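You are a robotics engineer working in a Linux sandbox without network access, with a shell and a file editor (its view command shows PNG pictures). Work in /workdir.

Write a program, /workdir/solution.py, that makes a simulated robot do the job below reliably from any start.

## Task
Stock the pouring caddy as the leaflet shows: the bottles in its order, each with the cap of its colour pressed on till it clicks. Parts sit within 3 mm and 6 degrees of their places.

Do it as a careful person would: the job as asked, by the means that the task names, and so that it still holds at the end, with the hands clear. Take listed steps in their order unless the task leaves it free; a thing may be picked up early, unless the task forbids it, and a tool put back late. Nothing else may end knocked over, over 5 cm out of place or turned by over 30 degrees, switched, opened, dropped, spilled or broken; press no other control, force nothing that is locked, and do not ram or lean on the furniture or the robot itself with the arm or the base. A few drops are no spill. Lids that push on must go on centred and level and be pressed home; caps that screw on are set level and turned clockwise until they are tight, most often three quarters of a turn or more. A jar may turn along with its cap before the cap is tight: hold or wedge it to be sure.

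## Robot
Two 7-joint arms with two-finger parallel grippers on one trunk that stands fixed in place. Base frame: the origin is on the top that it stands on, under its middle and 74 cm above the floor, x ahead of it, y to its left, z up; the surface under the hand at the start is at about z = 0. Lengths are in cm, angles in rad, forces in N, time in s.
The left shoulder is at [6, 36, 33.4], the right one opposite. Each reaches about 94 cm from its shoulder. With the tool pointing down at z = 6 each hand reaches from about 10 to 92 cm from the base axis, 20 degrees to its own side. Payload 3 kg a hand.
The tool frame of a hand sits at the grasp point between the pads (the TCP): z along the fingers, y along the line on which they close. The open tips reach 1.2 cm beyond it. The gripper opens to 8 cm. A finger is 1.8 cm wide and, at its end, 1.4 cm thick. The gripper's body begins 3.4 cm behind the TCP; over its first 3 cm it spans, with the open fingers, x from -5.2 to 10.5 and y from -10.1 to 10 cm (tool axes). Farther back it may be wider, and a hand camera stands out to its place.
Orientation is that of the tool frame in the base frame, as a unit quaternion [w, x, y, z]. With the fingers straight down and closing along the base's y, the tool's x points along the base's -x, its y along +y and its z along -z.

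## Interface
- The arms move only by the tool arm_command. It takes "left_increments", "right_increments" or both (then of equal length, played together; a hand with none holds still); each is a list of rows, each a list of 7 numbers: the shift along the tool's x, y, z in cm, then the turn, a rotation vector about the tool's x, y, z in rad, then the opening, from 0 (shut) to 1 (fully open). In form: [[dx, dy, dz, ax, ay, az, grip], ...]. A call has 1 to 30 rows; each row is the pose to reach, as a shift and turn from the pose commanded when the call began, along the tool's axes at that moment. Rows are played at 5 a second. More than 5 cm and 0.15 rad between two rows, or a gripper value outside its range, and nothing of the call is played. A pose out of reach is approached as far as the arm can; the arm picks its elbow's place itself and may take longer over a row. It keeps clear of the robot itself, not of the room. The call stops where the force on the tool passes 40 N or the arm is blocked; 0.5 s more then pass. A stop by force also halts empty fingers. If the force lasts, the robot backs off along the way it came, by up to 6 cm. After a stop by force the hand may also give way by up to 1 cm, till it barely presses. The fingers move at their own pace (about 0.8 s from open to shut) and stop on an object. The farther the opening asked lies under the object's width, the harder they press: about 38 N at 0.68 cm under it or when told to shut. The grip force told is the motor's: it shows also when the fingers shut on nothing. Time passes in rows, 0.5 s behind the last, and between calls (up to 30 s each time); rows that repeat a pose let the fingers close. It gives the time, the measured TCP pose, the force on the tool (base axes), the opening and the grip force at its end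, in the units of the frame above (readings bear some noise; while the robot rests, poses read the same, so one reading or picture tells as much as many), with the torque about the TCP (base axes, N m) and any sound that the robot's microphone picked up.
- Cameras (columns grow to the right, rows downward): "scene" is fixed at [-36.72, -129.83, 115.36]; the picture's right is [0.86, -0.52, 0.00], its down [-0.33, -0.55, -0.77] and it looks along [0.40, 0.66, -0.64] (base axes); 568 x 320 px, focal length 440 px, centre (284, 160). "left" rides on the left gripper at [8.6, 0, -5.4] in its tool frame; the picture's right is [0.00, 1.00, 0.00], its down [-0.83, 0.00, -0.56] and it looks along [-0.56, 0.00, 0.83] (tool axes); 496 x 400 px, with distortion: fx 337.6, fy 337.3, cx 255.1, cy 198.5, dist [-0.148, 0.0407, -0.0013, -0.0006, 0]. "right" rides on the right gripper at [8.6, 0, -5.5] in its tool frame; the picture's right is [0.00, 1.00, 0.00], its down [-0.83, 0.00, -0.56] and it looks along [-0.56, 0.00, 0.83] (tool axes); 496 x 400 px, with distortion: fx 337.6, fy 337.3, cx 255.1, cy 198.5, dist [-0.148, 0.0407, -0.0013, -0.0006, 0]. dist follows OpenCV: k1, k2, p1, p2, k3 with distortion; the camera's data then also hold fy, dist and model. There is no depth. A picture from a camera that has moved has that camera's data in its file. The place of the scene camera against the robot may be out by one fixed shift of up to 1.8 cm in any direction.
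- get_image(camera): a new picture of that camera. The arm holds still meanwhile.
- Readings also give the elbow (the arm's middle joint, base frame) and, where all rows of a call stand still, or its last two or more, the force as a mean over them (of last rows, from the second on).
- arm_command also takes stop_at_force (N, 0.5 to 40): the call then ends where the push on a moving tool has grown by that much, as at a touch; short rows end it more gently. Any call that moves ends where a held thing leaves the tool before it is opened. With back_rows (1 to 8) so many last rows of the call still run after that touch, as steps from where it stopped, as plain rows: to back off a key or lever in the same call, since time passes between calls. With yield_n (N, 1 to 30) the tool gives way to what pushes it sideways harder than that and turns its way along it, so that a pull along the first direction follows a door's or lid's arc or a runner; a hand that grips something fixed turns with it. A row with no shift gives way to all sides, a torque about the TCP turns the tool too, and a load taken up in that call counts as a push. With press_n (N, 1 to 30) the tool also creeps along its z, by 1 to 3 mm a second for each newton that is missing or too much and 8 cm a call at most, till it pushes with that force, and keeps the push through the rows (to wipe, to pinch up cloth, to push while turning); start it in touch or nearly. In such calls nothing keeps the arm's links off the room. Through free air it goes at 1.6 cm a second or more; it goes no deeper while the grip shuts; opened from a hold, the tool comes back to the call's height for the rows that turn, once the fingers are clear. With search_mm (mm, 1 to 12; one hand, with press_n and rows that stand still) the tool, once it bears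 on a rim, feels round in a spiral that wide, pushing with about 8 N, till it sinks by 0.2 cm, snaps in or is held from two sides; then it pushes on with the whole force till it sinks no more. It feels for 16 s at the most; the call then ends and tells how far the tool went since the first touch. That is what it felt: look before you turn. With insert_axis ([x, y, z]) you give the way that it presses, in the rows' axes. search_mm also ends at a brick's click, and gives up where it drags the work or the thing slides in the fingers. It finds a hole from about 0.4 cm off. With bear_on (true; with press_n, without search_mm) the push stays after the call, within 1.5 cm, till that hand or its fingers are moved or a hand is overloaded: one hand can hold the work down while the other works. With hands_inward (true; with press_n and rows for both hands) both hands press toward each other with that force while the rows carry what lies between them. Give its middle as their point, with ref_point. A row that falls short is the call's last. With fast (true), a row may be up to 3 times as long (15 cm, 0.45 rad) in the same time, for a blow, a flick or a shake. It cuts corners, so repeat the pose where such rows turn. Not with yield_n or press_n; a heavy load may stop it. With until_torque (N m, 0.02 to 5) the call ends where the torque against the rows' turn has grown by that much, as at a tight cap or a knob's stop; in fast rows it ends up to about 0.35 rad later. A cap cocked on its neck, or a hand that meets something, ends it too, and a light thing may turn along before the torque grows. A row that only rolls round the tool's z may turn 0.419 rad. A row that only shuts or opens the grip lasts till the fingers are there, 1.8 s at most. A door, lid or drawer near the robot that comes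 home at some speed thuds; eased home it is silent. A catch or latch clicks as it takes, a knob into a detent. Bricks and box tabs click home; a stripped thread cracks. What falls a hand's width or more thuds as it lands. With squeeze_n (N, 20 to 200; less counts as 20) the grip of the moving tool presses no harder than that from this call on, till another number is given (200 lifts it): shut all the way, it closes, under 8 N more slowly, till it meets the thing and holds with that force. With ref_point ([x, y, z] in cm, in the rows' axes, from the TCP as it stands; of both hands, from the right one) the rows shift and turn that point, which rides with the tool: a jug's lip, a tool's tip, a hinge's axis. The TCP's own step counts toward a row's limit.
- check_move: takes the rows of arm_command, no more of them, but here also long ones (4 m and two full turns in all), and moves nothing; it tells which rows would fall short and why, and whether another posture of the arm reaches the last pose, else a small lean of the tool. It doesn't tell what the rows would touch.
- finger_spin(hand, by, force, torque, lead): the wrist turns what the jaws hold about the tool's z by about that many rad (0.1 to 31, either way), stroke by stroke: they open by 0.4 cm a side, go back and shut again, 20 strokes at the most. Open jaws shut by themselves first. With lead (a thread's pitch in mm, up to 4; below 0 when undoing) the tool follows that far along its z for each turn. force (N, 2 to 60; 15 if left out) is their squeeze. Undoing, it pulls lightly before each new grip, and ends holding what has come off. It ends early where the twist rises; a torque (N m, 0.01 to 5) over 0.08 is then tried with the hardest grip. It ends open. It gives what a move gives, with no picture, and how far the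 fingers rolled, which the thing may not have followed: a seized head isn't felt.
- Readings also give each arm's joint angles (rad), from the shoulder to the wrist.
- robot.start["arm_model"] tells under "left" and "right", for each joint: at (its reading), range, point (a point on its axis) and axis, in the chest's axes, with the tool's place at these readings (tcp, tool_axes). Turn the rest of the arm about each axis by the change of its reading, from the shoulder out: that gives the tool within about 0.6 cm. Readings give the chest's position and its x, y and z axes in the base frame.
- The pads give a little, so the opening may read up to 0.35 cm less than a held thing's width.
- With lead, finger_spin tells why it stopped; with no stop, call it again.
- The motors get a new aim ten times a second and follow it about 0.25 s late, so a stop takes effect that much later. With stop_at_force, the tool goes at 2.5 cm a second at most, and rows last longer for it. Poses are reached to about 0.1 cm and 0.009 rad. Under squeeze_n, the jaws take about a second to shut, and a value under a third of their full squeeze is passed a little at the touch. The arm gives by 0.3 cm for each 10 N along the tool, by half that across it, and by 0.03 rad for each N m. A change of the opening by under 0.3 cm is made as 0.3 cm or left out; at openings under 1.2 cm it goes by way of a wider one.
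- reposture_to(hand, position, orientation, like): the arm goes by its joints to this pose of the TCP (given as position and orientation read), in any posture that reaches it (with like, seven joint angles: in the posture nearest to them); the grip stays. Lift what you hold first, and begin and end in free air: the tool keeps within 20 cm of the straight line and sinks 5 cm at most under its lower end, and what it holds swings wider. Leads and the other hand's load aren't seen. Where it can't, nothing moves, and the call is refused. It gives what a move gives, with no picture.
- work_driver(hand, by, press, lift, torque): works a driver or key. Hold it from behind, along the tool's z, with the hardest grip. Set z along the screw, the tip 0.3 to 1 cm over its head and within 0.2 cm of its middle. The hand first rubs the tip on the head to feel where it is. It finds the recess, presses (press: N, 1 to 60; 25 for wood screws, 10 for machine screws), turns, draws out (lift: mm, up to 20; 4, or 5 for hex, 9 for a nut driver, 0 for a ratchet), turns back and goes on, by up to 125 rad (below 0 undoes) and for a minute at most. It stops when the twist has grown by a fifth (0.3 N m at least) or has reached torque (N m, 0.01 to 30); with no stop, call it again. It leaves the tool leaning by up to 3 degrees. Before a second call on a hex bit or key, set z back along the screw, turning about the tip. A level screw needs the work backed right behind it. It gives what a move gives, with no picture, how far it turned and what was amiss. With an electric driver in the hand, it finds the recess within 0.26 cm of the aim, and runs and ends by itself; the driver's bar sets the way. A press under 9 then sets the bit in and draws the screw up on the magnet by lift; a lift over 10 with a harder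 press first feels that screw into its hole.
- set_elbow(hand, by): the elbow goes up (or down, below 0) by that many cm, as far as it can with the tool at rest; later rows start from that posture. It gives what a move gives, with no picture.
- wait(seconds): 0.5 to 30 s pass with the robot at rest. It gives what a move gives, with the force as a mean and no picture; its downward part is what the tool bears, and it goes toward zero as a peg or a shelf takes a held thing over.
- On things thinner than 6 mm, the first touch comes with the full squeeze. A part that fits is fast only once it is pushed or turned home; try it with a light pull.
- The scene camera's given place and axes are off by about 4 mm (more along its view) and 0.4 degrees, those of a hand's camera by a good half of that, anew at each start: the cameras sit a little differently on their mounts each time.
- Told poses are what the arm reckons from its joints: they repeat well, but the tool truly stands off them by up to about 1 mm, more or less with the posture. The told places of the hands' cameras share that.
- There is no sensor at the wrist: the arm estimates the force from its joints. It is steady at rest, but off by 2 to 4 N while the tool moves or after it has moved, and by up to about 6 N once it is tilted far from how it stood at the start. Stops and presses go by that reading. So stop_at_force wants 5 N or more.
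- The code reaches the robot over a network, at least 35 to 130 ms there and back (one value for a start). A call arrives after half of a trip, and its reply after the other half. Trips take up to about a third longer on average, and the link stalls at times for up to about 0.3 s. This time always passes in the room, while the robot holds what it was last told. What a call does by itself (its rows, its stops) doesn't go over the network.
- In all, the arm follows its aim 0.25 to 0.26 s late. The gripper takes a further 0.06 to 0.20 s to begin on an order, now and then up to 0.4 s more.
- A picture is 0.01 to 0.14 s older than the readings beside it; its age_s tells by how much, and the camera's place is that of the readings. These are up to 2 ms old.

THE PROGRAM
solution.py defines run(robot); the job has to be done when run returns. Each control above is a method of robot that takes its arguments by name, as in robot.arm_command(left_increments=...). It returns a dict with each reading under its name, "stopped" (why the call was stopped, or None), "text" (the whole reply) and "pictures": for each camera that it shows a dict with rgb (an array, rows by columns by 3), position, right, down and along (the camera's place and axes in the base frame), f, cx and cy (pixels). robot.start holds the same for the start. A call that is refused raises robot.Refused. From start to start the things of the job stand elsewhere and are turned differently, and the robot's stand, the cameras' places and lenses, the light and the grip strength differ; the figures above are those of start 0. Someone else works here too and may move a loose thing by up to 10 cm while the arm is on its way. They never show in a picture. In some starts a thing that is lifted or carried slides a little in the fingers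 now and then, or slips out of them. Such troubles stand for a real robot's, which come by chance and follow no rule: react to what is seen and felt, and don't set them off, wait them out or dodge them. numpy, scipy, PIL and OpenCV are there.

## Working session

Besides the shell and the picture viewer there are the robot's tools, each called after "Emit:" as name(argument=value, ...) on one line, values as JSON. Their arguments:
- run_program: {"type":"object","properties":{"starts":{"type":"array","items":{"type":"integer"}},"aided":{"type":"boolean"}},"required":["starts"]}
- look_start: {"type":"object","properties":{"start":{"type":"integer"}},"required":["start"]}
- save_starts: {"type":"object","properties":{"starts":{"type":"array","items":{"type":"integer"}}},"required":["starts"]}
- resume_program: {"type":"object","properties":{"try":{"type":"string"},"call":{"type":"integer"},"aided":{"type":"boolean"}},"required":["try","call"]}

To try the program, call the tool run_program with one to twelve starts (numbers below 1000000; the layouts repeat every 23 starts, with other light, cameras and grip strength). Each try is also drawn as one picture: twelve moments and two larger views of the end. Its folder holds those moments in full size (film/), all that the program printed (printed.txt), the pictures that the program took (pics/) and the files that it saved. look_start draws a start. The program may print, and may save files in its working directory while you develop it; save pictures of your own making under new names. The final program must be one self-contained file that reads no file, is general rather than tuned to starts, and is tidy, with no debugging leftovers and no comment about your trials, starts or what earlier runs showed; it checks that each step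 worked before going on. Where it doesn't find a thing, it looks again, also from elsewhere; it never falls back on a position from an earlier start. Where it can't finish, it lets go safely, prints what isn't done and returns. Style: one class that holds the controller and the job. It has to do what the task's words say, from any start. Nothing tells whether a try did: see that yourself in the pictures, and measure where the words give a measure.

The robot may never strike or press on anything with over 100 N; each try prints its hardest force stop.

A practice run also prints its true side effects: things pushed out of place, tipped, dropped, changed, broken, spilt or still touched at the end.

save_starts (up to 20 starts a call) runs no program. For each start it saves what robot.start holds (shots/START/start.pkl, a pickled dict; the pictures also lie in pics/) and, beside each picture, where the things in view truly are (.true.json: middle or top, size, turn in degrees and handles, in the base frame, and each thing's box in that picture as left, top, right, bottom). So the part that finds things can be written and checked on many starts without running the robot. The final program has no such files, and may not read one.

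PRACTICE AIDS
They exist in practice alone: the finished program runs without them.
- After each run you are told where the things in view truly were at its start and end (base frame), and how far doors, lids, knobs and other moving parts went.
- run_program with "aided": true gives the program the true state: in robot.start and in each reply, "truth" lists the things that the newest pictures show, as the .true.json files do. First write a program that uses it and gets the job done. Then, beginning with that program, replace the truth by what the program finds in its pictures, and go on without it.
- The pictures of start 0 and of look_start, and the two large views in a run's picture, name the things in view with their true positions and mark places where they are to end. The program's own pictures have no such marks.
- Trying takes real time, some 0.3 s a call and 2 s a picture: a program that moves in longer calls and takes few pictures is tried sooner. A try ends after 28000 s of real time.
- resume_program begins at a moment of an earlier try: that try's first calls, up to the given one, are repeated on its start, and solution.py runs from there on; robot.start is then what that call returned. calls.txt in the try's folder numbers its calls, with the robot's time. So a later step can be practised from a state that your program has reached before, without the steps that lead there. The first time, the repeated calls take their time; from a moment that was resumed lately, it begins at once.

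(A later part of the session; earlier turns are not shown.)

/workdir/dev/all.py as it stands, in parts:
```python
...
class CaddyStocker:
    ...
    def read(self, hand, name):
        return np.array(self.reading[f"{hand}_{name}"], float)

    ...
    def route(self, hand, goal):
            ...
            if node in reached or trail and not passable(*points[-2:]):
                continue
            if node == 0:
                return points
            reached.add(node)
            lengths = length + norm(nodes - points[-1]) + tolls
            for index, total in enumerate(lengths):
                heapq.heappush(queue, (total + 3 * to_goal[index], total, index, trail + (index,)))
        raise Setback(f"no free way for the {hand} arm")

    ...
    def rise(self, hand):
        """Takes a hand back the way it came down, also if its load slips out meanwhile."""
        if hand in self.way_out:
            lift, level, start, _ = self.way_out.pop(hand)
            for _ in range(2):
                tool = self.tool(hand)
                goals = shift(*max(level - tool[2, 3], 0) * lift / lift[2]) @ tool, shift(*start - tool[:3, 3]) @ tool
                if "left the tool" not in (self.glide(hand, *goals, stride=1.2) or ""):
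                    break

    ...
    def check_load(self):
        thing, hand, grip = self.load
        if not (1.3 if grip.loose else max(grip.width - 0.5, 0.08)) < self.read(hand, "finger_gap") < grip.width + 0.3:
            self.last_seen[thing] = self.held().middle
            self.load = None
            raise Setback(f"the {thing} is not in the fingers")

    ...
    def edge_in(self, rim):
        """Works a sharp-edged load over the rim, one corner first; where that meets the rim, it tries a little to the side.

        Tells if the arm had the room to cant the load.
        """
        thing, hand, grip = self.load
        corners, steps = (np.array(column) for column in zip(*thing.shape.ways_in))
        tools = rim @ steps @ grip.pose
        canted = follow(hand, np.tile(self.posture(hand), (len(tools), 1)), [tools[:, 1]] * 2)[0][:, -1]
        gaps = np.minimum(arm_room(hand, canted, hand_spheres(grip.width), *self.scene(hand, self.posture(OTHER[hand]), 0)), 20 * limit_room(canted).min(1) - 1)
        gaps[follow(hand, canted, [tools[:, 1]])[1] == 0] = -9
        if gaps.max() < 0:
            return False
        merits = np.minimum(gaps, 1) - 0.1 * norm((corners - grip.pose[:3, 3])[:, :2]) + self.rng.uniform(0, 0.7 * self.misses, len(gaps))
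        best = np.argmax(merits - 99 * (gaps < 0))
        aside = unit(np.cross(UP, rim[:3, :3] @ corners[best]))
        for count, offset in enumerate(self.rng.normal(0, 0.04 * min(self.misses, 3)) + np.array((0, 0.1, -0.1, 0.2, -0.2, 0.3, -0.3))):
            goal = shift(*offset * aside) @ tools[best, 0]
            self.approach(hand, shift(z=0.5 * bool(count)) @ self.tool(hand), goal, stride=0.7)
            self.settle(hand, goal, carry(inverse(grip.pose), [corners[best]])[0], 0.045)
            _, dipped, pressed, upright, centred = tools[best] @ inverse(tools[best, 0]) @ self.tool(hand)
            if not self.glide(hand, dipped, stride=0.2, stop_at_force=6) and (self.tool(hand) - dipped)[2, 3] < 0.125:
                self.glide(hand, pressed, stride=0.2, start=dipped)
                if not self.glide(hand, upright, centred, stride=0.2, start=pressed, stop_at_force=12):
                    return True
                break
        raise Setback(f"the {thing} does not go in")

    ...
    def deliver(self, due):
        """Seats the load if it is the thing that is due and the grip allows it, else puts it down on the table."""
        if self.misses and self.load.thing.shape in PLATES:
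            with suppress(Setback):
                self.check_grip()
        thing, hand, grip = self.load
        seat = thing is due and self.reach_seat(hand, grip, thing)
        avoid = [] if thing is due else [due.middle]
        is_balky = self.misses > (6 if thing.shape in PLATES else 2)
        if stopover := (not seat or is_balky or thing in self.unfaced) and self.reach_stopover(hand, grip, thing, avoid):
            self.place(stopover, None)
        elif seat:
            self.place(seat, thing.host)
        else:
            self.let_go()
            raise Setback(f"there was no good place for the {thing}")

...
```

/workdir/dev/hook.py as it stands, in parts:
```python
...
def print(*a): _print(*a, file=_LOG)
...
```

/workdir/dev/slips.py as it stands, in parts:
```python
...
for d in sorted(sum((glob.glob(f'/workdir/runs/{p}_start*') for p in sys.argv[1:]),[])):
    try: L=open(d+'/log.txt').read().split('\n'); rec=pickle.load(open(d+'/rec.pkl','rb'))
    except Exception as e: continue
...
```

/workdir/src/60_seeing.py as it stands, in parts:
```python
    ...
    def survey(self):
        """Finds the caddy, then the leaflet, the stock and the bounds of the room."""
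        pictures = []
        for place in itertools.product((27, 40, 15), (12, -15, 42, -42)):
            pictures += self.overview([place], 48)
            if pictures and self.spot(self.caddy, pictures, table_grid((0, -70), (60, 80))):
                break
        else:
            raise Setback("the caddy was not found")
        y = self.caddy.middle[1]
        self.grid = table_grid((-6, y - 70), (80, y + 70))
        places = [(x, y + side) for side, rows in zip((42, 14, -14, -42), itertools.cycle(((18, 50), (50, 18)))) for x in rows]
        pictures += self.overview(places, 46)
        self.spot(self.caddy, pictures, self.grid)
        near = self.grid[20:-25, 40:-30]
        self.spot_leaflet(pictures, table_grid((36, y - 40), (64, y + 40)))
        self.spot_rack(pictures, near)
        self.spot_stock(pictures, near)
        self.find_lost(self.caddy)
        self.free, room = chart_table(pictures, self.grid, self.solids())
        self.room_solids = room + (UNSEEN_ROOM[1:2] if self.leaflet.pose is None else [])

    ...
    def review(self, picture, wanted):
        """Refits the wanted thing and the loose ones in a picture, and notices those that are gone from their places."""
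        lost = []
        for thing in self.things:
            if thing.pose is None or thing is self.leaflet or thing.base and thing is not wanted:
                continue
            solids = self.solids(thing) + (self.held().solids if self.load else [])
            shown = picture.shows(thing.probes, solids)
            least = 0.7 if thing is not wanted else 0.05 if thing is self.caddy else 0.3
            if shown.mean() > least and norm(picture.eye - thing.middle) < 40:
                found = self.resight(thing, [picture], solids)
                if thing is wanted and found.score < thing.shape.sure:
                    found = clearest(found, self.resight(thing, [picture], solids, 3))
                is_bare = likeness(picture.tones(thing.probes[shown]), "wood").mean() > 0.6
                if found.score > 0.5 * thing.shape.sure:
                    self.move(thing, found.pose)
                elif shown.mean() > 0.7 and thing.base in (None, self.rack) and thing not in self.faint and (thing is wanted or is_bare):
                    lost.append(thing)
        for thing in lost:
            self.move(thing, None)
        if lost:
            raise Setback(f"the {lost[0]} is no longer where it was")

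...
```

Emit:
run_program(starts=[49,64,66,67,50,52,58,59,60,65], aided=true)

```text
start 49: the program ran to its end; ended at 2397 s after 1226 calls; force stops 1, the hardest at 58 N; side effects: none; picture: runs/027_start49/film.png
truly, at the start (base frame, cm): pouring caddy middle [30.7, 36.8, 2.1], turned -90.0 degrees; red paint bottle middle [18.5, 34.1, 4.9], turned 135.0 degrees; yellow paint bottle middle [43.9, 56.6, 4.9], turned 69.0 degrees; green paint bottle middle [29.5, 71.3, 4.9], turned 109.0 degrees; blue paint bottle middle [52.3, 68.4, 4.9], turned 175.0 degrees; split cup middle [43.5, -7.8, 2.5], turned -19.0 degrees; cup divider middle [44.0, 44.5, 3.8], turned -90.0 degrees; paint stirrer middle [44.0, 34.7, 6.3], turned 0.0 degrees; cup divider middle [44.0, 39.5, 3.8], turned -90.0 degrees; paint stirrer middle [44.0, 29.7, 6.3], turned 0.0 degrees; measuring cup middle [50.2, 3.1, 2.4], turned 13.0 degrees; flower strainer middle [9.8, 20.0, 2.7], turned 77.0 degrees; small black canvas middle [34.8, 10.5, 0.9], turned -20.0 degrees; red spout cap middle [44.0, 22.8, 0.9], turned 161.0 degrees; orange spout cap middle [41.9, 14.5, 0.9], turned 91.0 degrees; yellow spout cap middle [12.9, 5.3, 0.9], turned 26.0 degrees
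truly, at the end (base frame, cm): pouring caddy middle [30.8, 36.8, 2.1], turned -89.0 degrees; red paint bottle middle [35.0, 44.9, 6.0], turned 81.0 degrees; orange paint bottle middle [35.1, 28.7, 6.0], turned -109.0 degrees; yellow paint bottle middle [35.1, 39.5, 6.0], turned -33.0 degrees; green paint bottle middle [34.8, 50.3, 6.0], turned 63.0 degrees; blue paint bottle middle [35.1, 23.3, 6.0], turned 54.0 degrees; purple paint bottle middle [34.9, 34.1, 6.0], turned -108.0 degrees; split cup middle [27.2, 48.6, 3.6], turned -89.0 degrees; cup divider middle [27.2, 47.3, 4.8], turned -89.0 degrees; paint stirrer middle [27.3, 23.0, 3.3], turned -91.0 degrees; cup divider middle [31.2, 41.5, 3.3], turned 178.0 degrees; paint stirrer middle [25.7, 21.2, 6.9], turned 90.0 degrees; measuring cup middle [27.3, 40.3, 3.5], turned -140.0 degrees; flower strainer middle [27.5, 33.5, 3.8], turned -141.0 degrees; small black canvas middle [27.4, 26.8, 4.0], turned -89.0 degrees; red spout cap middle [35.0, 44.9, 10.3], turned -1.0 degrees
not done: ['teal divider', 'birch stirrer']
END calls 1226 t=2397 real=3053 cpu=710

start 64: the program ran to its end; ended at 1469 s after 951 calls; force stops 0; side effects: none; picture: runs/027_start64/film.png
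truly, at the start (base frame, cm): pouring caddy middle [30.5, 5.5, 2.1], turned -90.0 degrees; red paint bottle middle [15.6, 4.8, 4.9], turned -17.0 degrees; orange paint bottle middle [36.3, 33.3, 4.9], turned 166.0 degrees; yellow paint bottle middle [29.4, 44.2, 4.9], turned 145.0 degrees; green paint bottle middle [51.9, 40.2, 4.9], turned -67.0 degrees; blue paint bottle middle [13.3, 22.0, 4.9], turned -53.0 degrees; purple paint bottle middle [45.8, 32.9, 4.9], turned -38.0 degrees; split cup middle [43.0, -34.5, 2.5], turned -101.0 degrees; cup divider middle [43.8, 17.6, 3.8], turned -83.0 degrees; paint stirrer middle [45.1, 7.9, 6.3], turned 7.0 degrees; cup divider middle [44.5, 12.6, 3.8], turned -83.0 degrees; paint stirrer middle [45.7, 2.9, 6.3], turned 7.0 degrees; flower strainer middle [44.7, -11.1, 2.7], turned 133.0 degrees; small black canvas middle [50.2, -22.1, 0.9], turned 73.0 degrees; red spout cap middle [37.7, -27.2, 0.9], turned -102.0 degrees; orange spout cap middle [15.1, 11.2, 0.9], turned -39.0 degrees
truly, at the end (base frame, cm): pouring caddy middle [30.5, 5.5, 2.1], turned -90.0 degrees; red paint bottle middle [34.6, 13.6, 6.0], turned -62.0 degrees; orange paint bottle middle [34.7, -2.6, 6.0], turned 92.0 degrees; yellow paint bottle middle [34.6, 8.2, 6.0], turned 101.0 degrees; green paint bottle middle [34.6, 18.9, 6.0], turned 9.0 degrees; blue paint bottle middle [34.7, -8.0, 6.0], turned -68.0 degrees; purple paint bottle middle [34.6, 2.7, 6.0], turned -97.0 degrees; split cup middle [27.1, 17.3, 3.6], turned -90.0 degrees; cup divider middle [27.1, 16.0, 4.8], turned -90.0 degrees; paint stirrer middle [28.9, -10.0, 6.9], turned -90.0 degrees; cup divider middle [27.1, 18.6, 4.8], turned 90.0 degrees; paint stirrer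 middle [25.3, -10.1, 6.9], turned -90.0 degrees; measuring cup middle [27.1, 9.0, 3.5], turned -135.0 degrees; flower strainer middle [27.1, 2.2, 3.8], turned -118.0 degrees; small black canvas middle [27.1, -4.5, 4.0], turned -90.0 degrees; red spout cap middle [34.6, 13.6, 10.3], turned -82.0 degrees
not done: []
END calls 951 t=1469 real=1652 cpu=175

start 66: the program ran to its end; ended at 1764 s after 1108 calls; force stops 0; side effects: none; picture: runs/027_start66/film.png
truly, at the start (base frame, cm): pouring caddy middle [31.0, 7.0, 2.1], turned -90.0 degrees; red paint bottle middle [27.1, 33.3, 4.9], turned -56.0 degrees; orange paint bottle middle [52.1, 40.9, 4.9], turned -131.0 degrees; yellow paint bottle middle [43.8, 47.6, 4.9], turned -106.0 degrees; green paint bottle middle [35.3, 32.9, 4.9], turned -104.0 degrees; blue paint bottle middle [29.5, 40.1, 4.9], turned -178.0 degrees; purple paint bottle middle [9.9, 7.2, 4.9], turned -112.0 degrees; split cup middle [35.2, -24.2, 2.5], turned -117.0 degrees; cup divider middle [44.0, 14.5, 3.8], turned -90.0 degrees; paint stirrer middle [44.0, 4.7, 6.3], turned 0.0 degrees; cup divider middle [44.0, 9.5, 3.8], turned -90.0 degrees; paint stirrer middle [44.0, -0.3, 6.3], turned 0.0 degrees; measuring cup middle [56.4, -21.6, 2.4], turned -110.0 degrees; flower strainer middle [45.8, -24.0, 2.7], turned -37.0 degrees; small black canvas middle [57.9, -30.5, 0.9], turned -2.0 degrees; red spout cap middle [30.6, -16.0, 0.9], turned -148.0 degrees
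truly, at the end (base frame, cm): pouring caddy middle [31.0, 7.0, 2.1], turned -90.0 degrees; red paint bottle middle [35.1, 15.1, 6.0], turned -41.0 degrees; orange paint bottle middle [35.2, -1.1, 6.0], turned -177.0 degrees; yellow paint bottle middle [35.2, 9.8, 6.0], turned -136.0 degrees; green paint bottle middle [35.1, 20.5, 6.0], turned -104.0 degrees; blue paint bottle middle [35.2, -6.6, 6.0], turned 96.0 degrees; purple paint bottle middle [35.2, 4.2, 6.0], turned -172.0 degrees; split cup middle [27.6, 18.8, 3.6], turned 91.0 degrees; cup divider middle [27.6, 17.5, 4.8], turned -89.0 degrees; paint stirrer middle [29.4, -8.5, 6.9], turned 90.0 degrees; cup divider middle [27.6, 20.1, 4.8], turned -89.0 degrees; paint stirrer middle [25.9, -8.5, 6.9], turned 90.0 degrees; measuring cup middle [27.6, 10.6, 3.5], turned 145.0 degrees; flower strainer middle [27.6, 3.7, 3.8], turned 100.0 degrees; small black canvas middle [27.6, -3.0, 4.0], turned 90.0 degrees; red spout cap middle [35.1, 15.1, 10.3], turned -6.0 degrees
not done: []
END calls 1108 t=1764 real=2122 cpu=282

start 67: the program ran to its end; ended at 2576 s after 1314 calls; force stops 0; side effects: none; picture: runs/027_start67/film.png
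truly, at the start (base frame, cm): pouring caddy middle [31.0, 42.0, 2.1], turned -90.0 degrees; red paint bottle middle [16.1, 45.1, 4.9], turned -36.0 degrees; orange paint bottle middle [44.2, 59.1, 4.9], turned 119.0 degrees; yellow paint bottle middle [55.7, 69.8, 4.9], turned -142.0 degrees; green paint bottle middle [38.6, 67.9, 4.9], turned -122.0 degrees; blue paint bottle middle [15.5, 54.9, 4.9], turned 163.0 degrees; purple paint bottle middle [22.9, 69.9, 4.9], turned 97.0 degrees; split cup middle [35.9, 18.5, 2.5], turned -85.0 degrees; cup divider middle [45.1, 44.9, 3.8], turned -89.0 degrees; paint stirrer middle [45.3, 35.1, 6.3], turned 1.0 degrees; cup divider middle [45.2, 39.9, 3.8], turned -89.0 degrees; paint stirrer middle [45.4, 30.1, 6.3], turned 1.0 degrees; flower strainer middle [56.1, 13.4, 2.7], turned 0.0 degrees; red spout cap middle [41.8, 20.0, 0.9], turned 94.0 degrees; orange spout cap middle [45.7, -0.1, 0.9], turned 156.0 degrees; yellow spout cap middle [44.2, 11.5, 0.9], turned 157.0 degrees
truly, at the end (base frame, cm): pouring caddy middle [31.0, 42.0, 2.1], turned -90.0 degrees; red paint bottle middle [35.2, 50.1, 6.0], turned -96.0 degrees; orange paint bottle middle [35.2, 33.9, 6.0], turned 91.0 degrees; yellow paint bottle middle [35.1, 44.7, 6.0], turned 98.0 degrees; green paint bottle middle [35.2, 55.4, 6.0], turned -63.0 degrees; blue paint bottle middle [35.3, 28.5, 6.0], turned 116.0 degrees; purple paint bottle middle [35.3, 39.3, 6.0], turned 18.0 degrees; split cup middle [27.5, 53.8, 3.6], turned -90.0 degrees; cup divider middle [27.5, 52.5, 4.8], turned -90.0 degrees; paint stirrer middle [29.4, 26.5, 6.9], turned 90.0 degrees; cup divider middle [31.2, 39.0, 3.3], turned 178.0 degrees; paint stirrer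 middle [27.3, 31.5, 10.7], turned 90.0 degrees; measuring cup middle [27.6, 45.6, 3.5], turned 55.0 degrees; flower strainer middle [27.6, 38.8, 3.8], turned -147.0 degrees; small black canvas middle [27.6, 32.0, 4.0], turned -90.0 degrees; red spout cap middle [35.2, 50.1, 10.3], turned 23.0 degrees
not done: ['teal divider']
END calls 1314 t=2576 real=3113 cpu=718

start 50: the program ran to its end; ended at 1467 s after 933 calls; force stops 0; side effects: none; picture: runs/027_start50/film.png
truly, at the start (base frame, cm): pouring caddy middle [30.5, 26.1, 2.1], turned -95.0 degrees; red paint bottle middle [44.8, 60.7, 4.9], turned 131.0 degrees; orange paint bottle middle [45.7, 69.5, 4.9], turned 157.0 degrees; yellow paint bottle middle [24.5, 50.5, 4.9], turned -39.0 degrees; green paint bottle middle [34.7, 48.8, 4.9], turned -92.0 degrees; blue paint bottle middle [16.8, 50.4, 4.9], turned 155.0 degrees; purple paint bottle middle [11.1, 60.2, 4.9], turned -132.0 degrees; split cup middle [38.0, -9.7, 2.5], turned -107.0 degrees; cup divider middle [46.9, 36.9, 3.8], turned -89.0 degrees; paint stirrer middle [47.0, 27.1, 6.3], turned 1.0 degrees; cup divider middle [46.9, 31.9, 3.8], turned -89.0 degrees; paint stirrer middle [47.1, 22.1, 6.3], turned 1.0 degrees; measuring cup middle [25.7, 1.9, 2.4], turned 10.0 degrees; flower strainer middle [61.0, 0.5, 2.7], turned 81.0 degrees; small black canvas middle [46.8, 13.8, 0.9], turned -148.0 degrees; orange spout cap middle [43.7, 4.6, 0.9], turned 92.0 degrees
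truly, at the end (base frame, cm): pouring caddy middle [30.5, 26.1, 2.1], turned -95.0 degrees; red paint bottle middle [35.3, 33.9, 6.0], turned 111.0 degrees; orange paint bottle middle [34.0, 17.7, 6.0], turned 47.0 degrees; yellow paint bottle middle [34.9, 28.6, 6.0], turned -119.0 degrees; green paint bottle middle [35.7, 39.2, 6.0], turned -113.0 degrees; purple paint bottle middle [34.4, 23.2, 6.0], turned -162.0 degrees; split cup middle [28.1, 38.2, 3.6], turned -95.0 degrees; cup divider middle [27.9, 36.9, 4.8], turned 85.0 degrees; paint stirrer middle [27.7, 10.8, 6.9], turned 85.0 degrees; cup divider middle [28.2, 39.5, 4.8], turned -95.0 degrees; paint stirrer middle [24.1, 11.1, 6.9], turned 85.0 degrees; red spout cap middle [35.3, 33.9, 10.3], turned -73.0 degrees; green spout cap middle [35.7, 39.2, 10.3], turned 32.0 degrees; purple spout cap middle [34.4, 23.2, 10.3], turned -28.0 degrees; small gear middle [30.0, -97.5, 3.0], turned -90.0 degrees
not done: []
END calls 933 t=1467 real=1715 cpu=197

start 52: the program ran to its end; ended at 3838 s after 2281 calls; force stops 7, the hardest at 40 N; side effects: none; picture: runs/027_start52/film.png
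truly, at the start (base frame, cm): pouring caddy middle [31.0, 17.0, 2.1], turned -90.0 degrees; red paint bottle middle [24.6, 43.1, 4.9], turned 9.0 degrees; orange paint bottle middle [18.0, 42.3, 4.9], turned -131.0 degrees; yellow paint bottle middle [35.8, 40.2, 4.9], turned -12.0 degrees; green paint bottle middle [52.6, 46.5, 4.9], turned 42.0 degrees; blue paint bottle middle [35.1, 57.2, 4.9], turned 49.0 degrees; purple paint bottle middle [46.2, 46.8, 4.9], turned 10.0 degrees; split cup middle [28.0, -12.3, 2.5], turned -166.0 degrees; cup divider middle [47.6, 25.6, 3.8], turned -102.0 degrees; paint stirrer middle [45.5, 16.0, 6.3], turned -12.0 degrees; cup divider middle [46.6, 20.7, 3.8], turned -102.0 degrees; paint stirrer middle [44.5, 11.1, 6.3], turned -12.0 degrees; measuring cup middle [23.7, -28.8, 2.4], turned 51.0 degrees; flower strainer middle [44.7, 2.3, 2.7], turned 46.0 degrees; small black canvas middle [53.1, -27.2, 0.9], turned -70.0 degrees; red spout cap middle [19.2, 16.3, 0.9], turned 142.0 degrees
truly, at the end (base frame, cm): pouring caddy middle [31.0, 17.0, 2.1], turned -90.0 degrees; red paint bottle middle [35.1, 25.1, 6.0], turned -7.0 degrees; orange paint bottle middle [35.1, 8.9, 6.0], turned -143.0 degrees; yellow paint bottle middle [35.1, 19.7, 6.0], turned -79.0 degrees; green paint bottle middle [35.1, 30.5, 6.0], turned 72.0 degrees; blue paint bottle middle [35.1, 3.5, 6.0], turned -11.0 degrees; purple paint bottle middle [35.2, 14.4, 6.0], turned -82.0 degrees; split cup middle [27.5, 28.8, 3.6], turned 90.0 degrees; cup divider middle [27.6, 27.5, 4.8], turned -90.0 degrees; paint stirrer middle [31.1, 2.1, 8.9], turned -90.0 degrees; cup divider middle [27.5, 30.1, 4.8], turned -90.0 degrees; paint stirrer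 middle [25.8, 1.5, 6.9], turned -90.0 degrees; measuring cup middle [27.6, 20.6, 3.5], turned -125.0 degrees; flower strainer middle [27.6, 13.8, 3.8], turned 65.0 degrees; small black canvas middle [42.1, -6.6, 0.9], turned 20.0 degrees; red spout cap middle [35.1, 25.1, 10.3], turned -37.0 degrees
not done: ['black canvas']
END calls 2281 t=3838 real=4185 cpu=794

start 58: the program ran to its end; ended at 3320 s after 1703 calls; force stops 2, the hardest at 46 N; side effects: none; picture: runs/027_start58/film.png
truly, at the start (base frame, cm): pouring caddy middle [31.0, 17.0, 2.1], turned -90.0 degrees; red paint bottle middle [33.0, 50.2, 4.9], turned 122.0 degrees; orange paint bottle middle [47.9, 48.6, 4.9], turned -41.0 degrees; yellow paint bottle middle [14.9, 50.6, 4.9], turned -1.0 degrees; green paint bottle middle [29.7, 58.8, 4.9], turned 144.0 degrees; blue paint bottle middle [43.1, 37.1, 4.9], turned -32.0 degrees; purple paint bottle middle [20.8, 40.1, 4.9], turned 41.0 degrees; split cup middle [38.2, -16.1, 2.5], turned 63.0 degrees; cup divider middle [44.9, 23.3, 3.8], turned -91.0 degrees; paint stirrer middle [44.7, 13.5, 6.3], turned -1.0 degrees; cup divider middle [44.8, 18.3, 3.8], turned -91.0 degrees; paint stirrer middle [44.7, 8.5, 6.3], turned -1.0 degrees; measuring cup middle [23.5, -16.5, 2.4], turned -115.0 degrees; flower strainer middle [39.6, -29.7, 2.7], turned -177.0 degrees; red spout cap middle [61.4, -14.6, 0.9], turned 179.0 degrees; orange spout cap middle [28.9, -25.7, 0.9], turned 40.0 degrees
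truly, at the end (base frame, cm): 
not done: ['black canvas']
END calls 1703 t=3320 real=3781 cpu=858

start 59: the program ran to its end; ended at 1601 s after 959 calls; force stops 0; side effects: none; picture: runs/027_start59/film.png
truly, at the start (base frame, cm): pouring caddy middle [30.4, 17.9, 2.1], turned -87.0 degrees; red paint bottle middle [42.7, 52.1, 4.9], turned 8.0 degrees; orange paint bottle middle [47.4, 40.5, 4.9], turned -174.0 degrees; yellow paint bottle middle [17.2, 45.6, 4.9], turned 93.0 degrees; green paint bottle middle [16.1, 4.6, 4.9], turned 123.0 degrees; blue paint bottle middle [38.8, 40.2, 4.9], turned -102.0 degrees; purple paint bottle middle [25.5, 41.8, 4.9], turned -177.0 degrees; split cup middle [47.0, 1.5, 2.5], turned 172.0 degrees; cup divider middle [45.6, 25.6, 3.8], turned -88.0 degrees; paint stirrer middle [46.0, 15.8, 6.3], turned 2.0 degrees; cup divider middle [45.8, 20.6, 3.8], turned -88.0 degrees; paint stirrer middle [46.2, 10.8, 6.3], turned 2.0 degrees; measuring cup middle [49.1, -5.7, 2.4], turned -28.0 degrees; flower strainer middle [33.0, -9.6, 2.7], turned -156.0 degrees; small black canvas middle [46.1, -18.3, 0.9], turned -167.0 degrees; red spout cap middle [3.8, -8.7, 0.9], turned -66.0 degrees
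truly, at the end (base frame, cm): pouring caddy middle [30.4, 17.9, 2.1], turned -87.0 degrees; red paint bottle middle [34.1, 26.2, 6.0], turned -94.0 degrees; orange paint bottle middle [35.0, 10.1, 6.0], turned 115.0 degrees; yellow paint bottle middle [34.4, 20.8, 6.0], turned -32.0 degrees; green paint bottle middle [33.8, 31.6, 6.0], turned -125.0 degrees; blue paint bottle middle [35.3, 4.7, 6.0], turned -129.0 degrees; purple paint bottle middle [34.6, 15.5, 6.0], turned 81.0 degrees; split cup middle [54.0, -36.1, 2.5], turned -45.0 degrees; cup divider middle [45.6, 25.7, 3.8], turned -88.0 degrees; paint stirrer middle [29.6, 2.3, 6.9], turned 93.0 degrees; cup divider middle [45.8, 20.7, 3.8], turned -88.0 degrees; paint stirrer middle [26.0, 2.1, 6.9], turned 93.0 degrees; measuring cup middle [26.8, 21.3, 3.5], turned -39.0 degrees; flower strainer middle [27.1, 14.6, 3.8], turned -169.0 degrees; small black canvas middle [27.5, 7.8, 4.0], turned -87.0 degrees; red spout cap middle [34.1, 26.2, 10.3], turned 60.0 degrees
not done: ['white split cup', 'teal divider', 'teal divider']
END calls 959 t=1601 real=2130 cpu=416

start 60: the program ran to its end; ended at 3469 s after 2011 calls; force stops 0; side effects: none; picture: runs/027_start60/film.png
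truly, at the start (base frame, cm): pouring caddy middle [30.9, -17.8, 2.1], turned -86.0 degrees; red paint bottle middle [18.0, 10.2, 4.9], turned -119.0 degrees; orange paint bottle middle [22.7, 24.0, 4.9], turned -51.0 degrees; yellow paint bottle middle [46.4, 29.6, 4.9], turned -26.0 degrees; green paint bottle middle [9.1, -1.2, 4.9], turned 165.0 degrees; blue paint bottle middle [37.5, 31.4, 4.9], turned 19.0 degrees; purple paint bottle middle [56.0, 20.0, 4.9], turned -93.0 degrees; split cup middle [32.3, -42.6, 2.5], turned 121.0 degrees; cup divider middle [48.0, 1.6, 3.8], turned -101.0 degrees; paint stirrer middle [46.1, -8.1, 6.3], turned -11.0 degrees; cup divider middle [47.0, -3.3, 3.8], turned -101.0 degrees; paint stirrer middle [45.2, -13.0, 6.3], turned -11.0 degrees; measuring cup middle [46.8, -50.9, 2.4], turned 117.0 degrees; flower strainer middle [52.9, -43.0, 2.7], turned -136.0 degrees; small black canvas middle [28.9, -54.5, 0.9], turned -156.0 degrees; red spout cap middle [21.7, -45.1, 0.9], turned -8.0 degrees
truly, at the end (base frame, cm): pouring caddy middle [30.9, -17.8, 2.1], turned -86.0 degrees; red paint bottle middle [34.6, -9.4, 6.0], turned -82.0 degrees; orange paint bottle middle [35.6, -25.7, 6.0], turned -47.0 degrees; yellow paint bottle middle [34.9, -14.8, 6.0], turned -53.0 degrees; green paint bottle middle [34.2, -4.1, 6.0], turned -97.0 degrees; blue paint bottle middle [36.0, -31.0, 6.0], turned 37.0 degrees; purple paint bottle middle [35.3, -20.2, 6.0], turned -152.0 degrees; split cup middle [26.8, -6.2, 3.6], turned 93.0 degrees; cup divider middle [26.9, -7.5, 4.8], turned -87.0 degrees; paint stirrer middle [30.2, -33.4, 6.9], turned -86.0 degrees; cup divider middle [26.7, -4.3, 4.8], turned -87.0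 degrees; paint stirrer middle [26.6, -33.6, 6.9], turned -86.0 degrees; measuring cup middle [33.9, 13.2, 2.4], turned -175.0 degrees; flower strainer middle [27.7, -21.2, 3.8], turned -172.0 degrees; small black canvas middle [28.1, -28.0, 4.0], turned 94.0 degrees; red spout cap middle [34.6, -9.4, 10.3], turned 150.0 degrees
not done: ['purple cap', 'sky measuring cup']
END calls 2011 t=3469 real=4471 cpu=769

start 65: the program ran to its end; ended at 2768 s after 1656 calls; force stops 1, the hardest at 40 N; side effects: none; picture: runs/027_start65/film.png
truly, at the start (base frame, cm): pouring caddy middle [30.6, 16.7, 2.1], turned -89.0 degrees; red paint bottle middle [26.2, 54.4, 4.9], turned 59.0 degrees; orange paint bottle middle [49.7, 35.3, 4.9], turned 133.0 degrees; yellow paint bottle middle [50.5, 56.0, 4.9], turned -158.0 degrees; green paint bottle middle [36.9, 49.9, 4.9], turned -14.0 degrees; blue paint bottle middle [41.3, 39.4, 4.9], turned 139.0 degrees; purple paint bottle middle [17.9, 20.0, 4.9], turned 70.0 degrees; split cup middle [57.5, -11.9, 2.5], turned -122.0 degrees; cup divider middle [43.1, 29.1, 3.8], turned -87.0 degrees; paint stirrer middle [43.6, 19.3, 6.3], turned 3.0 degrees; cup divider middle [43.4, 24.1, 3.8], turned -87.0 degrees; paint stirrer middle [43.8, 14.3, 6.3], turned 3.0 degrees; measuring cup middle [23.1, -8.3, 2.4], turned 178.0 degrees; red spout cap middle [8.7, -4.4, 0.9], turned 2.0 degrees; orange spout cap middle [40.1, -30.1, 0.9], turned 27.0 degrees; blue spout cap middle [18.3, 12.6, 0.9], turned 6.0 degrees
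truly, at the end (base frame, cm): pouring caddy middle [30.6, 16.7, 2.1], turned -89.0 degrees; red paint bottle middle [34.5, 24.8, 6.0], turned 15.0 degrees; orange paint bottle middle [34.8, 8.6, 6.0], turned 90.0 degrees; yellow paint bottle middle [34.7, 19.5, 6.0], turned 98.0 degrees; green paint bottle middle [34.5, 30.3, 6.0], turned -11.0 degrees; blue paint bottle middle [35.1, 3.2, 6.0], turned 66.0 degrees; purple paint bottle middle [34.8, 14.0, 6.0], turned 16.0 degrees; split cup middle [27.0, 28.4, 3.6], turned -89.0 degrees; cup divider middle [27.0, 27.1, 4.8], turned 91.0 degrees; paint stirrer middle [29.3, 1.2, 6.9], turned -89.0 degrees; cup divider middle [26.9, 29.7, 4.8], turned -89.0 degrees; paint stirrer middle [25.7, 1.1, 6.9], turned 91.0 degrees; measuring cup middle [27.1, 20.3, 3.5], turned -12.0 degrees; flower strainer middle [27.2, 13.5, 3.8], turned -30.0 degrees; small black canvas middle [27.3, 6.7, 4.0], turned 1.0 degrees; red spout cap middle [34.5, 24.8, 10.3], turned 0.0 degrees
not done: []
END calls 1656 t=2768 real=3252 cpu=547
```

```bash
cd /workdir/dev; cat > sl.py <<'EOF'
"sl.py RUN : per forced slip, what followed"
import sys,glob,re
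for d in sorted(glob.glob(f'/workdir/runs/{sys.argv[1]}*')):
    L=open(d+'/log.txt').read().split('\n'); cur=None; ev={}
    for l in L:
        m=re.match(r'== \[(\d+)\] t=\d+ real=\d+ (.*)',l)
        if m: cur=m[2]; n=m[1]
        if 'SLIP' in l: ev.setdefault(cur,[]).append(f"S[{n}]")
        elif cur in ev and cur and l.startswith(cur+':'):
            t=l[len(cur)+2:].replace('the '+cur,'').replace('stopped','').strip()
            for a,b in (('not in the fingers','E'),('no longer','GONE'),('dragged','DRAG'),('get at','NOWAY'),('not go in','NOGO'),('not found','LOST'),('no free way','route'),('left the tool','slip'),('shifted','shift'),('touch','touch'),('good place','noplace'),('limit','40N'),('clicked','noclick')):
                if a in t: t=b
            ev[cur].append(t[:25])
    out=[]
    for k,v in ev.items():
        s=[];
        for t in v:
            if s and s[-1][0]==t: s[-1][1]+=1
            else: s.append([t,1])
        s=[a if b==1 else f'{a}x{b}' for a,b in s if not(a=='E' and b==1)]
        out.append(k.split()[-1]+' '+' '.join(s))
    print(d.split('_')[-1],' | '.join(out))
EOF
python3 sl.py 027 | cut -c1-520
```

```text
start49 divider S[689] DRAG 40N DRAGx2 route NOWAYx2 DRAG routex3 DRAG NOWAYx8 DRAG NOWAYx9 route NOWAYx4 | strainer S[873] | stirrer S[973] DRAG NOWAYx34
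start50 bottle S[111]
start52 bottle S[91] DRAG | bottle S[215] DRAGx2 | cup S[1217] | canvas S[1336] LOSTx3 | stirrer S[1564] DRAG
start58 cup S[683] | divider S[751] NOWAYx8 DRAG NOWAYx7 the left arm falls short NOWAYx9 DRAGx2 noplace | canvas S[834] LOSTx3
start59 bottle S[39] | cap S[308] | cap S[405] | cap S[638]
start60 bottle S[40] routex2 | bottle S[95] | cap S[327] | cap S[507] Ex2 NOWAYx33 | divider S[937] DRAG NOGOx2 | canvas S[1068] routex3 | strainer S[1140] | cup S[1210] DRAG NOGOx26
start64 canvas S[647] | strainer S[707] DRAG
start65 cap S[251] | cap S[425] | cap S[728] | cap S[798] | cap S[915] | cap S[1045] | divider S[1124] DRAG route DRAGx2 | canvas S[1283] | strainer S[1348] shift slip | cup S[1468]
start66 cap S[416] | cup S[708] | strainer S[854] DRAGx2
start67 bottle S[166] | cap S[441] | cup S[572] | divider S[678] routex2 DRAG routex5 DRAG routex2 NOWAYx3 route NOWAYx2 DRAG NOWAYx3 route NOWAY route NOWAYx11 | strainer S[807] NOGO | stirrer S[951] GONE shift routex2 GONE DRAG
```

```bash
cd /workdir; ls; wc -l src/*.py; ls runs | tail -30; cat src/80_job.py
```

```text
dev
pics
runs
shots
show.py
solution.py
src
src_ctx10
src_ctx11
src_ctx12
src_ctx5
src_ctx6
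src_ctx7
src_ctx8
src_ctx9
start0
   160 src/10_geometry.py
   175 src/20_arms.py
   277 src/30_kit.py
   379 src/40_vision.py
   251 src/50_motion.py
   283 src/60_seeing.py
   416 src/70_handling.py
   111 src/80_job.py
  2052 total
022_start35
022_start36
022_start37
022_start38
022_start42
022_start45
024_start24
024_start28
024_start34
024_start38
024_start48
024_start49
024_start53
024_start54
024_start55
024_start56
024_start62
024_start63
025_start54
026_start45
027_start49
027_start50
027_start52
027_start58
027_start59
027_start60
027_start64
027_start65
027_start66
027_start67
    # ---- the job

    def is_ready(self, thing):
        """Tells if what the thing belongs in or on is in its own place."""
        return thing.host.pose is not None and (thing.host is self.caddy or thing.host in self.done)

    def is_seated(self, thing):
        """Tells if the thing was last seen in its seat."""
        if thing.pose is None or thing.base is not thing.host or thing.shape is CAP:
            return False
        off = inverse(thing.goal) @ thing.pose
        return norm(off[:3, 3] * (0.6, 0.6, 1) if thing in self.done else off[:3, 3]) < 0.35 and lean(off) < 0.09

    def recover(self):
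        """Gets the hands clear of the table after a setback."""
        for hand in HANDS:
            if self.carries(hand):
                with suppress(Setback):
                    self.check_load()
            if not self.load and self.opening[hand] == 0:
                self.set_fingers(hand, max(self.read(hand, "finger_gap") + 0.8, 1.3))
            self.rise(hand)
            if not self.load and self.opening[hand] < FULL_GAP:
                self.set_fingers(hand, FULL_GAP)

    def check_seat(self, thing, pictures):
        """Counts the thing as done if the pictures show it in its seat; else it is stuck or lost."""
        is_seen = self.note(thing, self.sight_seated(thing, pictures), thing.host)
        if is_seen and self.is_seated(thing):
            self.done.add(thing)
            self.move(thing, thing.goal)
        else:
            self.done.discard(thing)
            self.move(thing, thing.pose if is_seen else None)

    def step(self, thing):
        """Takes the thing one move nearer to its seat."""
        self.find_lost(thing)
        if not self.load and thing in self.unfaced:
            self.face(thing)
        if self.is_seated(thing):
            self.done.add(thing)
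            return
        if not self.load:
            self.take(thing)
        hand, is_due = self.load.hand, self.load.thing is thing
        self.deliver(thing)
        if is_due and thing.base and thing not in self.done:
            self.move(thing, None)
            picture = self.picture(hand)
            self.review(picture, self.caddy)
            self.check_seat(thing, [picture])

    def put_in(self, thing):
        """Works on a thing until it is in its seat, cannot be found or has been tried often enough."""
        self.setbacks = 0
        for _ in range(ATTEMPTS):
            try:
                self.step(thing)
            except Setback as setback:
                print(f"{thing}: {setback}")
                self.setbacks, self.misses = self.setbacks + 1, self.misses + 1
                self.recover()
            if thing in self.done or {thing, self.caddy} & self.given_up:
                break
        if self.load:
            self.let_go()

    def inspect(self):
        """Checks that all that has been put in the caddy is still in its seat; a cap has been checked by its click."""
        if pictures := self.caddy.pose is not None and self.look_round(self.caddy.middle[:2], 38):
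            self.refit_caddy(pictures)
            for thing in self.stock:
                if thing in self.done and thing.shape is not CAP and self.is_ready(thing):
                    self.check_seat(thing, pictures)

    def start_up(self):
        """Lifts both hands and draws them back from whatever stands ahead."""
        for hand in HANDS:
            self.calibrate(hand, self.robot.start["pictures"][hand])
            pose = self.tool(hand)
            pose[2, 3] = max(pose[2, 3], 39)
            self.glide(hand, pose)
            pose[0, 3] = min(pose[0, 3], 44)
            self.glide(hand, pose)

    def work(self):
        try:
            self.start_up()
            self.survey()
            for _ in range(PASSES):
                self.given_up.clear()
                for thing in self.stock:
                    if thing not in self.done and (thing.host is self.caddy or thing.host in self.done):
                        self.put_in(thing)
                self.inspect()
                if self.done == set(self.stock):
                    break
            for hand in HANDS:
                self.park(hand, self.parks(hand)[0])
        except Setback as setback:
            print(f"Stopped: {setback}")
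            if self.load:
                self.let_go()
        for thing in self.stock:
            if thing not in self.done:
                print(f"Not done: the {thing} is not in its place.")


def run(robot):
    CaddyStocker(robot).work()
```

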